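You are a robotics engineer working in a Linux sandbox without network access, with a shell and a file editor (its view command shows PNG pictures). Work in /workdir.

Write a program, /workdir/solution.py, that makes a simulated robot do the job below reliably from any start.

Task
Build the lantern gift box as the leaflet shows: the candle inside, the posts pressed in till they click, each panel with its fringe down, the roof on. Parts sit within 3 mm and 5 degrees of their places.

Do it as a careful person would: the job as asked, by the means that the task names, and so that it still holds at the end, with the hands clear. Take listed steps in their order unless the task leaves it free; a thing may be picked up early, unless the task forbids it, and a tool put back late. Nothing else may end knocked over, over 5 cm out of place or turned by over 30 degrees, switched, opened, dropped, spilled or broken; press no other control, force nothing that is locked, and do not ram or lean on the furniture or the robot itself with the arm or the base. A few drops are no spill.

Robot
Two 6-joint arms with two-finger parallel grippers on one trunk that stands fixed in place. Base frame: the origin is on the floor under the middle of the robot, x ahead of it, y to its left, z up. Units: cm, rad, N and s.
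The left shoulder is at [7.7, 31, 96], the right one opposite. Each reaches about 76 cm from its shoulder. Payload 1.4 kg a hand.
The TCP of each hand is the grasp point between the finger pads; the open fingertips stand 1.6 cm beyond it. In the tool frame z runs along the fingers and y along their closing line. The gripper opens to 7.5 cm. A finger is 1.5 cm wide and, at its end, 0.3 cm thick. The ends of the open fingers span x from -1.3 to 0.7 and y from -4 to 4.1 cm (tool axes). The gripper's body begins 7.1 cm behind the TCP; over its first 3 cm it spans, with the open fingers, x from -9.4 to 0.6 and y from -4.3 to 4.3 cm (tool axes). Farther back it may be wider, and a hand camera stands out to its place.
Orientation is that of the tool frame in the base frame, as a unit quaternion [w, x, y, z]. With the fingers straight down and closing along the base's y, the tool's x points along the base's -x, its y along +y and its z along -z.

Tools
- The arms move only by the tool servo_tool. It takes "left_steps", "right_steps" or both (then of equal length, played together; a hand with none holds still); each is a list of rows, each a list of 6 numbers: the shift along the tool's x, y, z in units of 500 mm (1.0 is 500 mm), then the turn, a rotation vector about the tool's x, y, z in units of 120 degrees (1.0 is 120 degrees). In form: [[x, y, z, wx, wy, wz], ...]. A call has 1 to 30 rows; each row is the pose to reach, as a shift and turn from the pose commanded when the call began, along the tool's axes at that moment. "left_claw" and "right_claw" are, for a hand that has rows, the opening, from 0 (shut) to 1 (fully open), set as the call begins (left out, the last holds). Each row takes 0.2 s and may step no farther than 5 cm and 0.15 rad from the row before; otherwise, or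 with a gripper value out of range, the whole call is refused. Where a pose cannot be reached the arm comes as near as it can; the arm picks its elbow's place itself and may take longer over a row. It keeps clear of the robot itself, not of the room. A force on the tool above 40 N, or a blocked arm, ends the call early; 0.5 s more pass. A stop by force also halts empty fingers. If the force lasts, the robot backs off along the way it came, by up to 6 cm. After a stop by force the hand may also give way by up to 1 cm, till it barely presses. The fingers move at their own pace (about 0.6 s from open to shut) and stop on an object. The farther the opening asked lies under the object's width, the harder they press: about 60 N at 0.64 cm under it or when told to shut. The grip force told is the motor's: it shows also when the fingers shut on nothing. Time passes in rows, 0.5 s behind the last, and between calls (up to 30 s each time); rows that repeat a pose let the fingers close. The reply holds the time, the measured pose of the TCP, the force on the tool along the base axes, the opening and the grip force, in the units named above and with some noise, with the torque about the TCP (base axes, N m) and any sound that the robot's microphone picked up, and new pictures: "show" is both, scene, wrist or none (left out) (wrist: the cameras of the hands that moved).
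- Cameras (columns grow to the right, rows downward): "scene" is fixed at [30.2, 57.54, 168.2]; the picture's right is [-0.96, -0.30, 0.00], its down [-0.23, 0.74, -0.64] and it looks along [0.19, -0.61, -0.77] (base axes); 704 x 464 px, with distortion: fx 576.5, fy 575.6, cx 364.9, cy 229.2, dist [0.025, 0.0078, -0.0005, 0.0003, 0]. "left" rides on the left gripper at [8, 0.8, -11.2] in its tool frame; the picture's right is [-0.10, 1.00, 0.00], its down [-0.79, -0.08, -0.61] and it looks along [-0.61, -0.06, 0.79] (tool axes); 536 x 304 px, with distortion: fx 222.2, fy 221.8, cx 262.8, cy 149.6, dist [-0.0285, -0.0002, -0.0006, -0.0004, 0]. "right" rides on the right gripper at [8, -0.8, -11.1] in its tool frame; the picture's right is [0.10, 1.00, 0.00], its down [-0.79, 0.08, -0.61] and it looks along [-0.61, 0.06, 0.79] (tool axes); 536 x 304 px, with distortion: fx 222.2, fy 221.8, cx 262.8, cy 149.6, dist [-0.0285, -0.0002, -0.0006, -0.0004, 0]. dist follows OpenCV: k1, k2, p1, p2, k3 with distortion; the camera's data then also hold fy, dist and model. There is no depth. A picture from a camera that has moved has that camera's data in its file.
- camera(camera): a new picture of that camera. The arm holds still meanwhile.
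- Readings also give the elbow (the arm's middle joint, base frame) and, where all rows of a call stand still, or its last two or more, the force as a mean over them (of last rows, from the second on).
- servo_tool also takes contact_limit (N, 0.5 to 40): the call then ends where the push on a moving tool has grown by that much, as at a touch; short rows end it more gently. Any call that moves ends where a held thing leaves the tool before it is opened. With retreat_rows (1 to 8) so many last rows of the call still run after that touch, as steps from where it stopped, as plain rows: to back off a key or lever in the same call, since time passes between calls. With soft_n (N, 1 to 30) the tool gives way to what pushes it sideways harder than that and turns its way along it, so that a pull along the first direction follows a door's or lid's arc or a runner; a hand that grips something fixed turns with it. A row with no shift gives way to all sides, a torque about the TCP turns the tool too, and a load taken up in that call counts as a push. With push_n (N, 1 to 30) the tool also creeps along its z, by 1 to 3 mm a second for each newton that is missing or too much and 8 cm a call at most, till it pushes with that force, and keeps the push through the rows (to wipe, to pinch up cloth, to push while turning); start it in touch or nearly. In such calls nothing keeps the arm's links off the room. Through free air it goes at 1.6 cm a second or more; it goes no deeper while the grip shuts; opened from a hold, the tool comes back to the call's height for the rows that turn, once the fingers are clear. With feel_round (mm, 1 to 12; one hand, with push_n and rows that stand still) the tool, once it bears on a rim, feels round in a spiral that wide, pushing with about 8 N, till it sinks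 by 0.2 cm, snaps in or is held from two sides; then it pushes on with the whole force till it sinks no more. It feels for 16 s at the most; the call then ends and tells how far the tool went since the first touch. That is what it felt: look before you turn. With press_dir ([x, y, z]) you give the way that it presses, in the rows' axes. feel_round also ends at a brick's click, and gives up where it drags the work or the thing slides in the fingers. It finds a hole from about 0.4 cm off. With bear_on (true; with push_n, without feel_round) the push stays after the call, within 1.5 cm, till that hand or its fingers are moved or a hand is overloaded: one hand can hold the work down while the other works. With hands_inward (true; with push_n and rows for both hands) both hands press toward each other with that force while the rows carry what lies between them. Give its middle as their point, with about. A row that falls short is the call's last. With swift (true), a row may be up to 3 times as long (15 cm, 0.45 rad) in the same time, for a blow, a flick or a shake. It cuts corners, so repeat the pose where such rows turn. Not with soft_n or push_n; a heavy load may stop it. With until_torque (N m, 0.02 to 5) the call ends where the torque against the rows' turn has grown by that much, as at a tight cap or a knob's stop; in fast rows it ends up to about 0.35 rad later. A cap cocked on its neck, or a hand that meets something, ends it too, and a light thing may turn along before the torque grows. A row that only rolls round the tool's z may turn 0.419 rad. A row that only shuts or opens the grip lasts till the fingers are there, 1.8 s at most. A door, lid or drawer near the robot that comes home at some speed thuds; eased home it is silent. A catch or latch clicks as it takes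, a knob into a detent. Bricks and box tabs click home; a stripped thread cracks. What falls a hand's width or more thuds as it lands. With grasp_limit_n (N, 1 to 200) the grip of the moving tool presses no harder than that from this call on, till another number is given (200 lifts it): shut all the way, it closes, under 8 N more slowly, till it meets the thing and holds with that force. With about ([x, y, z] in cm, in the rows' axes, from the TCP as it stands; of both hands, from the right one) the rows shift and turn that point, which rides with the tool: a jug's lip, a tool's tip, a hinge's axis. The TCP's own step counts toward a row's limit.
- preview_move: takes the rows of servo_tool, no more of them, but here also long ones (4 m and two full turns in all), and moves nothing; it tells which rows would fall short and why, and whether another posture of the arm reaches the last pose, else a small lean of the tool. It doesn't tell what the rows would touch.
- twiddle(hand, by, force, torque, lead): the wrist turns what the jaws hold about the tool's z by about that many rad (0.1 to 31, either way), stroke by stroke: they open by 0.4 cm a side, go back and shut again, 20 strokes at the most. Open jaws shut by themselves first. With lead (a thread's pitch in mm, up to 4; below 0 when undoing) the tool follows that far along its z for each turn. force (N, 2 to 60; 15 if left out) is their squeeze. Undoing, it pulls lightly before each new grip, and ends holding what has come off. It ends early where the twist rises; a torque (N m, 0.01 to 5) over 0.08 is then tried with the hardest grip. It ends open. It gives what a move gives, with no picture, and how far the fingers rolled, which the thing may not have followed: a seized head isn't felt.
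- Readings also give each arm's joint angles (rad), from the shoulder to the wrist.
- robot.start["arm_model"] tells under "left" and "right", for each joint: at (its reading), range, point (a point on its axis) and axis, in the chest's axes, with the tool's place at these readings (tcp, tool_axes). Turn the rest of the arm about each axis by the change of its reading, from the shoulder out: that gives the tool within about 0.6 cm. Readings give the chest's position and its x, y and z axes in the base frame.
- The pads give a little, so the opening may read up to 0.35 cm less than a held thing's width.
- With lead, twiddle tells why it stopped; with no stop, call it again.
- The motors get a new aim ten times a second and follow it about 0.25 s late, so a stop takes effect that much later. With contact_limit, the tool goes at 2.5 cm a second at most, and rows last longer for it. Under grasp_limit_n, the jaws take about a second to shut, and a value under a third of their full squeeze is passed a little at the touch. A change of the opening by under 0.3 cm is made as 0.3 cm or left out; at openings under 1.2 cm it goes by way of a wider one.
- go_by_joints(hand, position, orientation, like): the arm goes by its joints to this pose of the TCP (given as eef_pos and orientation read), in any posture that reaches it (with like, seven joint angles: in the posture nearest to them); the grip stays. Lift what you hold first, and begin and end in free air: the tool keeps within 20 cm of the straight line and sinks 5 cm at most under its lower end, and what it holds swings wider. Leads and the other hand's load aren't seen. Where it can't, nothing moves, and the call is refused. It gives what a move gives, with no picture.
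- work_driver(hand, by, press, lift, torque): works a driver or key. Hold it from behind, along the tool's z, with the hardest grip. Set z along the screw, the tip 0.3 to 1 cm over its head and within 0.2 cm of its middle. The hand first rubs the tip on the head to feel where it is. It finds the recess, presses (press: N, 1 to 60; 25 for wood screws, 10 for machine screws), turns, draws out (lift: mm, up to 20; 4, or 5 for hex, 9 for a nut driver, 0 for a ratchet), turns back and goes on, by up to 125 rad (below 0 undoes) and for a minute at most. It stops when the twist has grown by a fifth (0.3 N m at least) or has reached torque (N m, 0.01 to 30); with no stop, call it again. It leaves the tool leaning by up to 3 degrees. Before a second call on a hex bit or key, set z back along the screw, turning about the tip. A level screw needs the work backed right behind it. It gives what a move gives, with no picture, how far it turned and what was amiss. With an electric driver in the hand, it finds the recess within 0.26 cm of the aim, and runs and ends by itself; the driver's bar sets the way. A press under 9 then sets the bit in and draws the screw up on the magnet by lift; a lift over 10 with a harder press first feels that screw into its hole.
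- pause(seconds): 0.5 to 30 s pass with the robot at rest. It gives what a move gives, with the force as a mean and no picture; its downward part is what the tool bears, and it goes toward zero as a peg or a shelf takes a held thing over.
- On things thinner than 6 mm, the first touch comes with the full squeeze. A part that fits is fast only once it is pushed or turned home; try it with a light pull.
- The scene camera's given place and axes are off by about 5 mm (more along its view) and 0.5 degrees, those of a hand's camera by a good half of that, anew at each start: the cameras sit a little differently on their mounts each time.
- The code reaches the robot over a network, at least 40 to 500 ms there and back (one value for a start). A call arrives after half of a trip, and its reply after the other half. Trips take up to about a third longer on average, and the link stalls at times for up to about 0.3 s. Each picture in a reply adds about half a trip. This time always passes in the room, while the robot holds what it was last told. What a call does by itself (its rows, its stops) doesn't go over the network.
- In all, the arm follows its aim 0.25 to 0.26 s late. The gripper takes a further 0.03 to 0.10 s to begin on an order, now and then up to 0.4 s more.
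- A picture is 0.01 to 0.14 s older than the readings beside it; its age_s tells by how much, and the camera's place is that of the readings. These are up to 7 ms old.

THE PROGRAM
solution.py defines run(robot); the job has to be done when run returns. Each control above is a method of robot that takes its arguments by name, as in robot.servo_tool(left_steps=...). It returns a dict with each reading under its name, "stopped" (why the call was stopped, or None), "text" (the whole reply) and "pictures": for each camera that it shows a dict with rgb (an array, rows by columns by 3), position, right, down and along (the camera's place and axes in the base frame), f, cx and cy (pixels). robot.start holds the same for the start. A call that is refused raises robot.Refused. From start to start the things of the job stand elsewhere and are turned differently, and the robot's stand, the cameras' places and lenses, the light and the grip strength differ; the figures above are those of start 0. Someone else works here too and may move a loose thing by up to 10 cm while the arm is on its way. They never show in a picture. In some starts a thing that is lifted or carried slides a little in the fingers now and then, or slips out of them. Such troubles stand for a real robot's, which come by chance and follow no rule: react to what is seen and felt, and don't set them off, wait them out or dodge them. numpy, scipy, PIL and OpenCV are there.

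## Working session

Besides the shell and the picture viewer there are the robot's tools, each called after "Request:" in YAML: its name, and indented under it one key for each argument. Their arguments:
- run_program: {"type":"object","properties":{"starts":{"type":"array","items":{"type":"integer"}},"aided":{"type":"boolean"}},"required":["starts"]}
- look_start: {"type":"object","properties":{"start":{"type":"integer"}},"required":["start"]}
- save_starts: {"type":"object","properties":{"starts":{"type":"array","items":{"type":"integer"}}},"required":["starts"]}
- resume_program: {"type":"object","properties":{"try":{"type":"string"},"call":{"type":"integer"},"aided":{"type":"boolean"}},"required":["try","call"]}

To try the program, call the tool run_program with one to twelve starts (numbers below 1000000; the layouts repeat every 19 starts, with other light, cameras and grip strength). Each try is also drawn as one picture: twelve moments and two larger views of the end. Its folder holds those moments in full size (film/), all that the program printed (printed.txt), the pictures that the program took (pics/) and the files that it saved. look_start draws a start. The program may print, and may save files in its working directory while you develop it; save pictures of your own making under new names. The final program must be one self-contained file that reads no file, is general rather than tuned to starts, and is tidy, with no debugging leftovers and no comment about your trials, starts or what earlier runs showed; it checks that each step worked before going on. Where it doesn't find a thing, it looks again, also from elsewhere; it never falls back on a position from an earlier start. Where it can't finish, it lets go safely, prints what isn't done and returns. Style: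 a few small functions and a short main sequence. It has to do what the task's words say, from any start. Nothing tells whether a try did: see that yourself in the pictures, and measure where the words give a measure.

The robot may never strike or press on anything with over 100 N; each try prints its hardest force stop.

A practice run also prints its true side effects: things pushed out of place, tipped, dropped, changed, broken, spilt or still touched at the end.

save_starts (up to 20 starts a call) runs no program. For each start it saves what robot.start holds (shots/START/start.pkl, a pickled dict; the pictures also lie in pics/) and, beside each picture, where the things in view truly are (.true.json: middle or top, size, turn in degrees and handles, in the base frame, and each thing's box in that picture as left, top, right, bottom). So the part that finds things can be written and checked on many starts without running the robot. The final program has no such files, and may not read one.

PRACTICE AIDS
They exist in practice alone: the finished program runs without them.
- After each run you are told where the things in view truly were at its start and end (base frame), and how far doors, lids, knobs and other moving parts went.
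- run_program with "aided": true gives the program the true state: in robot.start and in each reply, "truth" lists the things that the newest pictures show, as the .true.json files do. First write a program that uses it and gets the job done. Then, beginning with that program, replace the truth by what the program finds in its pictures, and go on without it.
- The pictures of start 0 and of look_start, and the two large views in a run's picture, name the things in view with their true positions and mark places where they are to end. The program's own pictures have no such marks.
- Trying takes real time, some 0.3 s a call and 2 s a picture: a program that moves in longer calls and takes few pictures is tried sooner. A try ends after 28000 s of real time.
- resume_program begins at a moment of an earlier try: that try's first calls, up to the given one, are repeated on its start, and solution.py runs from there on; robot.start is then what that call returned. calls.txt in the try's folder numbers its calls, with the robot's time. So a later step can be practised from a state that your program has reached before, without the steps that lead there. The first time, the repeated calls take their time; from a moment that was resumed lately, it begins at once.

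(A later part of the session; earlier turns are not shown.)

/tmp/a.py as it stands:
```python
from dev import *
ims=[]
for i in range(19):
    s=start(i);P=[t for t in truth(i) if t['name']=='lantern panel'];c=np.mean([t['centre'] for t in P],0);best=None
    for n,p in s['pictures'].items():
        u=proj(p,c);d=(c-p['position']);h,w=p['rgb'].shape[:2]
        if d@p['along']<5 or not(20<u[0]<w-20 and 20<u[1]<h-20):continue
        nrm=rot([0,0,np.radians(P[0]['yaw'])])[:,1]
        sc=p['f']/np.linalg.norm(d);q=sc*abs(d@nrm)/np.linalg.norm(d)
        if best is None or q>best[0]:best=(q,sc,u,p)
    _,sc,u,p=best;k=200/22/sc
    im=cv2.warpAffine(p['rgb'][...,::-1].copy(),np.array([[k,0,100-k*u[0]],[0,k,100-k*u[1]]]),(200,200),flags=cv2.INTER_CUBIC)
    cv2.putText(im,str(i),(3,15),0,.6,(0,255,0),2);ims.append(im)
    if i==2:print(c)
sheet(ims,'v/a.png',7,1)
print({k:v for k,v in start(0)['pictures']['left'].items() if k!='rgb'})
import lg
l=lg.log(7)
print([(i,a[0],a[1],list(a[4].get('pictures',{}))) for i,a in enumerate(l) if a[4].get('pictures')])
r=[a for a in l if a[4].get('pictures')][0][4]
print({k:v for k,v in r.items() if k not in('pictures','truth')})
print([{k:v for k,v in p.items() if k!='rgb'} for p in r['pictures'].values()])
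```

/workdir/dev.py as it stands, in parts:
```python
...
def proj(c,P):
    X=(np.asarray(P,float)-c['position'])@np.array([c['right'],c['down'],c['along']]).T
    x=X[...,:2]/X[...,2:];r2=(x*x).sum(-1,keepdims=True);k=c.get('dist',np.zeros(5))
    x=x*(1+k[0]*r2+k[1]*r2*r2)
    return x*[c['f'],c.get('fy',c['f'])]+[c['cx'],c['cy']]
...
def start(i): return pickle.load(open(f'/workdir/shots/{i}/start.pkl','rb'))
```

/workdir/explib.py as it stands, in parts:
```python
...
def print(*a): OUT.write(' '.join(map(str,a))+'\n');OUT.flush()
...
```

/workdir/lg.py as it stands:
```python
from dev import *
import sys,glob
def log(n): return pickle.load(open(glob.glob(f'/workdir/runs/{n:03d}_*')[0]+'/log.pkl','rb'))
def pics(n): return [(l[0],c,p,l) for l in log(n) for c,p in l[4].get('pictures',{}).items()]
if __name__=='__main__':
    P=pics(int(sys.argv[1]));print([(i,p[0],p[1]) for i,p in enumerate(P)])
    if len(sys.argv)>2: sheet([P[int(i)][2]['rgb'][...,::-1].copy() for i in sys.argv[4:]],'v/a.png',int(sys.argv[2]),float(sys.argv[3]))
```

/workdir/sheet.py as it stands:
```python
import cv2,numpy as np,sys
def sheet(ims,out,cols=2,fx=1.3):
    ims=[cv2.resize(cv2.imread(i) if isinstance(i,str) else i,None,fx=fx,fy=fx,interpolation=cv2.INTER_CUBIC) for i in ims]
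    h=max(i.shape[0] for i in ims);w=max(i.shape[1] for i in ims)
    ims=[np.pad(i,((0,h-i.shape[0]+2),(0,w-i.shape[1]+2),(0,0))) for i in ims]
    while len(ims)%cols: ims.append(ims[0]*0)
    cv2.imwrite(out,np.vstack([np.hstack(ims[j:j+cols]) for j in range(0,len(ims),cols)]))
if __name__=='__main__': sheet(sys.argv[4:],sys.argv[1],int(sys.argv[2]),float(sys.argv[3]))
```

View /workdir/v/a.png

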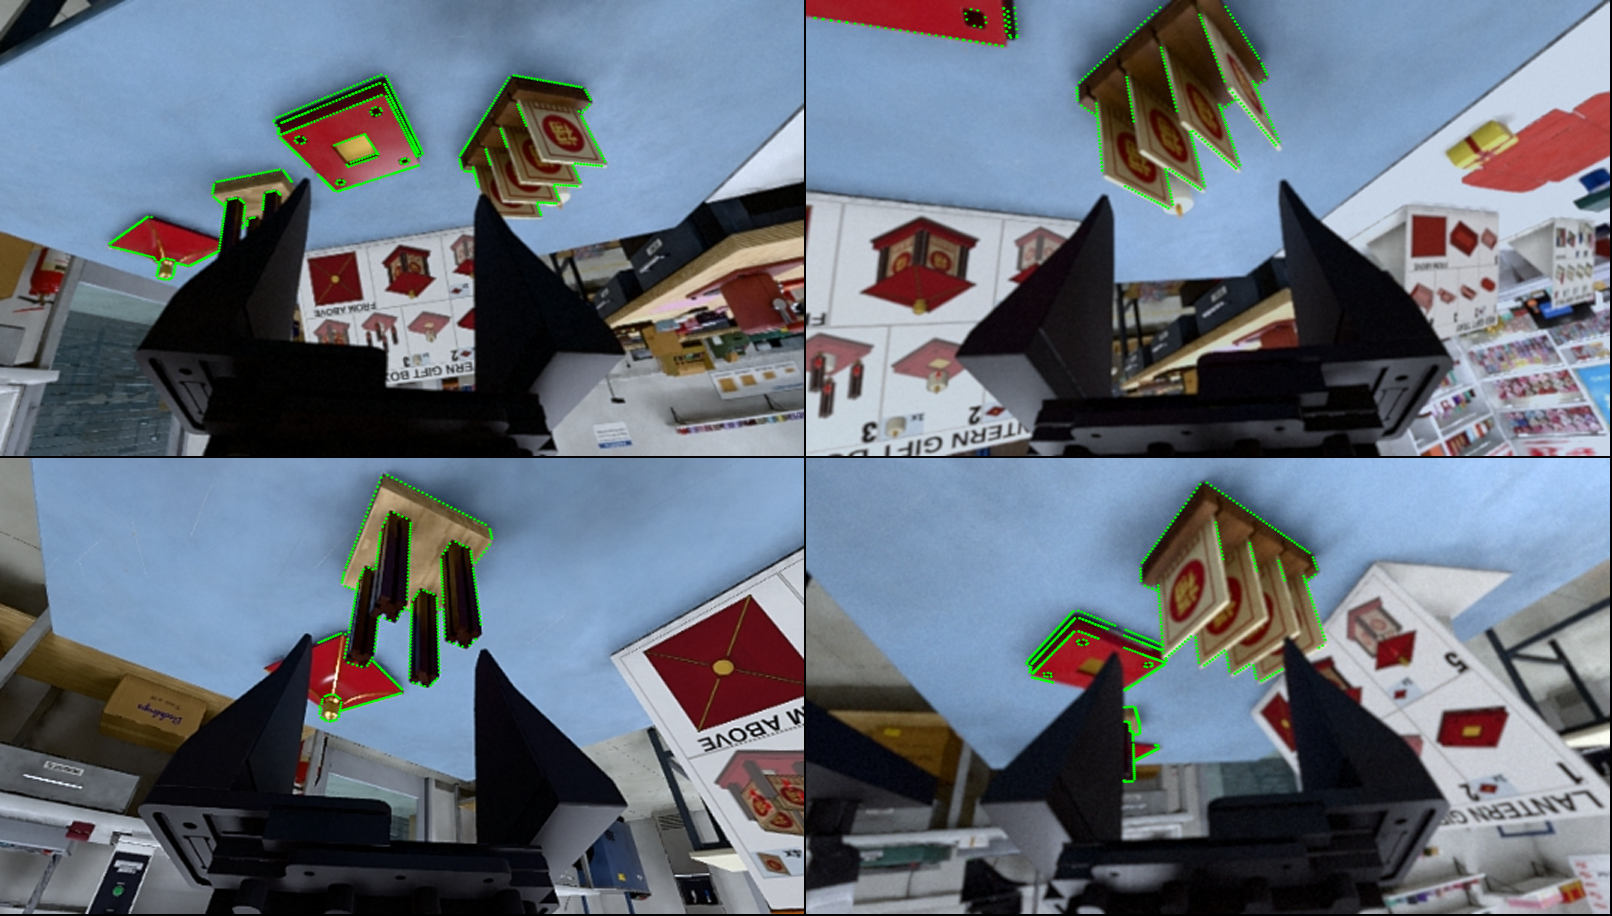

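```bash
cd /workdir && echo $PYTHONPATH && cp /tmp/a.py a.py && python3 a.py
```

```text
[57.53 12.55 79.6 ]
{'position': array([ 19.25,  45.54, 107.34]), 'right': array([0.09, 1.  , 0.01]), 'down': array([ 0.79, -0.08,  0.61]), 'along': array([ 0.61, -0.05, -0.79]), 'f': 222.2, 'cx': 262.8, 'cy': 149.6, 'fy': 221.8, 'dist': array([-0.03, -0.  , -0.  , -0.  ,  0.  ]), 'model': 'radial', 'age_s': 0.122}
[(2, '', 'right', ['right']), (3, '', 'right', ['right']), (4, '', 'right', ['right']), (5, '', 'right', ['right']), (7, '', 'right', ['scene', 'right']), (8, 'under', 'left', ['left']), (9, 'under', 'left', ['left']), (11, 'side', 'left', ['left']), (12, 'side', 'left', ['left']), (19, '', 'left', ['left']), (20, '', 'left', ['left']), (21, '', 'left', ['scene', 'left']), (22, 'post', 'left', ['scene', 'left']), (23, 'post', 'left', ['scene']), (24, 'post', 'left', ['scene']), (25, 'post', 'left', ['scene'])]
{'stopped': None, 'text': "clock: 6.5\nleft_eef_pos: [27.34, 44.83, 96.12]\nleft_orientation: [-0.001, -0.001, 1.0, 0.007]\nleft_ft_force: [0.4, -0.6, 0.1]\nleft_wrist_torque: [0.0, -0.01, 0.01]\nleft_width: 7.5\nleft_grip_force: 0.0\nleft_joint angles: [-0.517, 0.094, 0.0, 1.801, 1.241, 1.583, -0.513]\nleft_elbow: [9.9, 32.2, 122.3]\nright_eef_pos: [54.56, -38.89, 79.91]\nright_orientation: [0.218, 0.087, 0.972, -0.019]\nright_ft_force: [1.0, 0.6, 1.7]\nright_wrist_torque: [0.03, 0.08, 0.02]\nright_width: 7.5\nright_grip_force: 0.1\nright_joint angles: [-0.183, 0.778, 0.0, 1.496, 0.426, 1.567, -0.005]\nright_elbow: [26.21, -33.69, 114.8]\nright joints allow a turn about the tool's z of: [2.094, -2.094]\nchest position: [0.01, -0.01, 96.0]\nchest axes: [[1.0, 0.0, 0.0], [0.0, 1.0, 0.0], [0.0, 0.0, 1.0]]", 'clock': 6.5, 'left_eef_pos': [27.34, 44.83, 96.12], 'left_orientation':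 [-0.001, -0.001, 1.0, 0.007], 'left_ft_force': [0.4, -0.6, 0.1], 'left_wrist_torque': [0.0, -0.01, 0.01], 'left_width': 7.5, 'left_grip_force': 0.0, 'left_joint angles': [-0.517, 0.094, 0.0, 1.801, 1.241, 1.583, -0.513], 'left_elbow': [9.9, 32.2, 122.3], 'right_eef_pos': [54.56, -38.89, 79.91], 'right_orientation': [0.218, 0.087, 0.972, -0.019], 'right_ft_force': [1.0, 0.6, 1.7], 'right_wrist_torque': [0.03, 0.08, 0.02], 'right_width': 7.5, 'right_grip_force': 0.1, 'right_joint angles': [-0.183, 0.778, 0.0, 1.496, 0.426, 1.567, -0.005], 'right_elbow': [26.21, -33.69, 114.8], "right joints allow a turn about the tool's z of": [2.094, -2.094], 'chest position': [0.01, -0.01, 96.0], 'chest axes': [[1.0, 0.0, 0.0], [0.0, 1.0, 0.0], [0.0, 0.0, 1.0]]}
[{'position': array([ 42.6 , -37.74,  86.52]), 'right': array([ 0.09,  1.  , -0.04]), 'down': array([ 0.46, -0.  ,  0.89]), 'along': array([ 0.89, -0.1 , -0.45]), 'f': 222.2, 'cx': 262.8, 'cy': 149.6, 'fy': 221.8, 'dist': array([-0.03, -0.  , -0.  , -0.  ,  0.  ]), 'model': 'radial', 'age_s': 0.128}]
```

View /workdir/v/a.png

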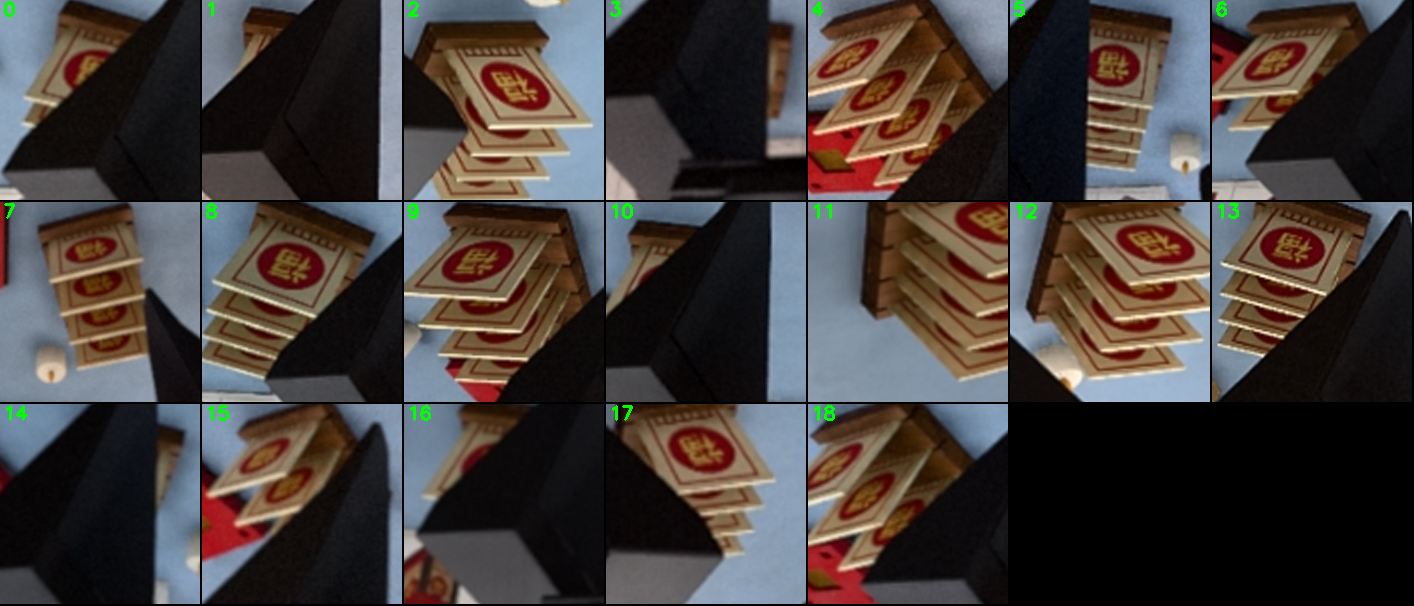

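```bash
cd /workdir && cat > a.py <<'E'
from dev import *
import lg
np.set_printoptions(precision=6)
l=lg.log(7)
print([{k:v for k,v in p.items() if k!='rgb'} for p in l[2][4]['pictures'].values()])
print({k:v for k,v in start(0)['pictures']['left'].items() if k!='rgb'})
print(start(0).keys())
g=lambda i,c:l[i][4]['pictures'][c]['rgb'][...,::-1].copy()
sheet([g(3,'right'),g(5,'right'),g(8,'left'),g(11,'left'),g(20,'left'),g(22,'left')],'v/b.png',2,1.4)
E
python3 a.py
```

```text
[{'position': array([ 42.6 , -37.74,  86.52]), 'right': array([ 0.086 ,  0.9955, -0.041 ]), 'down': array([ 0.4561, -0.0028,  0.8899]), 'along': array([ 0.8857, -0.0952, -0.4542]), 'f': 222.2, 'cx': 262.8, 'cy': 149.6, 'fy': 221.8, 'dist': array([-0.0285, -0.0002, -0.0006, -0.0004,  0.    ]), 'model': 'radial', 'age_s': 0.128}]
{'position': array([ 19.25,  45.54, 107.34]), 'right': array([0.0932, 0.9956, 0.0118]), 'down': array([ 0.7885, -0.0811,  0.6097]), 'along': array([ 0.6079, -0.0475, -0.7926]), 'f': 222.2, 'cx': 262.8, 'cy': 149.6, 'fy': 221.8, 'dist': array([-0.0285, -0.0002, -0.0006, -0.0004,  0.    ]), 'model': 'radial', 'age_s': 0.122}
dict_keys(['stopped', 'text', 'clock', 'left_eef_pos', 'left_orientation', 'left_ft_force', 'left_wrist_torque', 'left_width', 'left_grip_force', 'left_joint angles', 'left_elbow', 'right_eef_pos', 'right_orientation', 'right_ft_force', 'right_wrist_torque', 'right_width', 'right_grip_force', 'right_joint angles', 'right_elbow', 'chest position', 'chest axes', 'pictures', 'arm_model'])
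```

View /workdir/v/b.png

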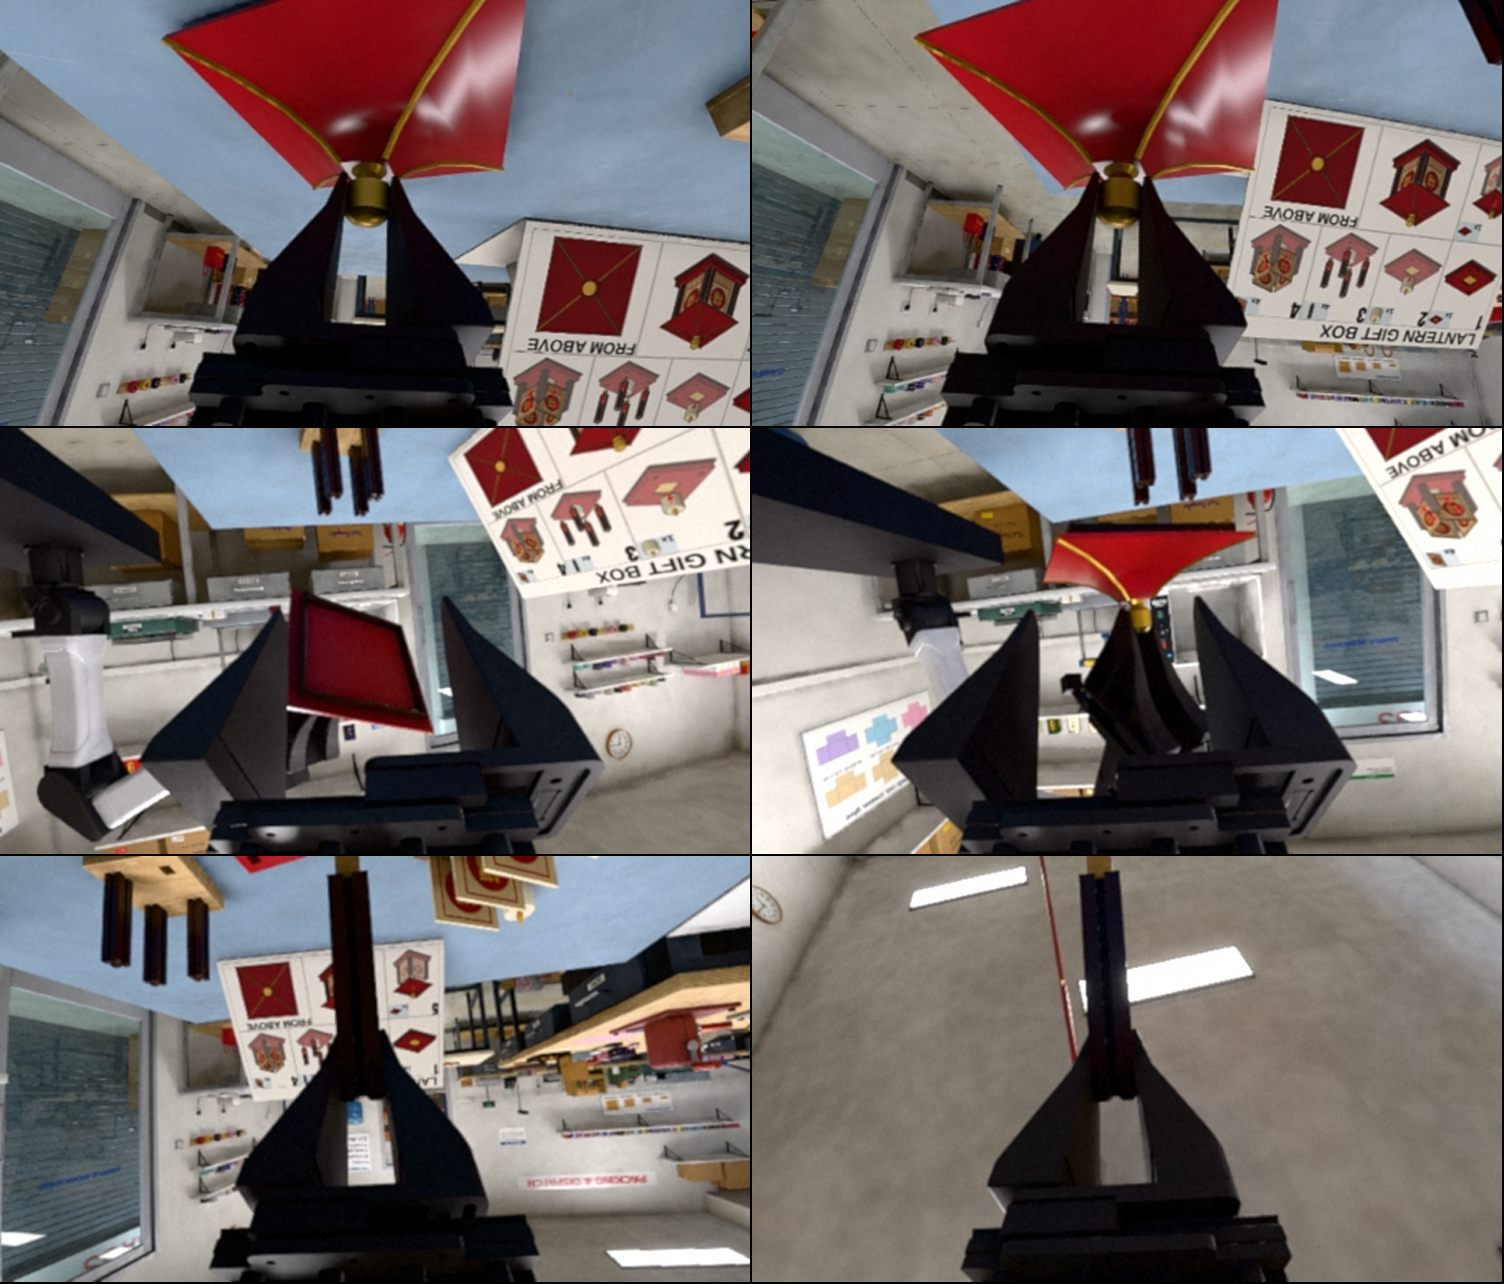

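```bash
cd /workdir && cat > a.py <<'E'
from dev import *
import lg
# mean darkness of open gripper over many pictures, drawn in the plane of each finger's inner face
ims=[]
for side in('left','right'):
  acc=[]
  for st in (0,3,10):
    L=[l for l in pickle.load(open(f'runs/004_start{st}/log.pkl','rb')) if l[0]=='cal' and l[1]==side]
    im=np.percentile([l[4]['pictures'][side]['rgb'] for l in L],80,axis=0).astype(np.uint8);r=L[0][4];c=dict(r['pictures'][side])
    q=r[side+'_orientation'];R=Rot.from_quat([*q[1:],q[0]]).as_matrix();p=np.array(r[side+'_eef_pos'])
    for k in('right','down','along'):c[k]=R.T@c[k]
    c['position']=R.T@(c['position']-p);print(side,c['position'],c['right'],c['down'],c['along'])
    y=-3.75 if side=='left' else 3.75
    X,Z=np.meshgrid(np.arange(-10,3,.04),np.arange(-9,3,.04));u=proj(c,np.stack([X,X*0+y,Z],-1)).astype(np.float32)
    o=cv2.remap((255*(im[...,::-1]/255)**.6).astype(np.uint8),u,None,cv2.INTER_LINEAR)
    for a in range(0,325,25): o[::25,a]=(0,255,0)
    cv2.circle(o,(250,225),3,(0,0,255),-1);ims.append(o)
sheet(ims,'v/a.png',3,1.2)
E
python3 a.py
```

```text
left [  8.1    0.83 -11.28] [-0.09  1.   -0.  ] [-0.79 -0.08 -0.61] [-0.61 -0.06  0.79]
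left [  7.98   0.97 -11.24] [-0.1  1.   0. ] [-0.79 -0.08 -0.61] [-0.61 -0.06  0.79]
left [  8.04   0.92 -11.17] [-0.1  1.  -0. ] [-0.79 -0.08 -0.61] [-0.61 -0.06  0.79]
right [  8.12  -0.87 -11.17] [ 0.1   0.99 -0.  ] [-0.79  0.08 -0.61] [-0.61  0.06  0.79]
right [  8.1   -0.86 -11.17] [0.1 1.  0. ] [-0.79  0.08 -0.61] [-0.61  0.06  0.79]
right [  8.1   -0.67 -11.07] [ 0.1  1.  -0. ] [-0.79  0.08 -0.61] [-0.61  0.06  0.79]
```

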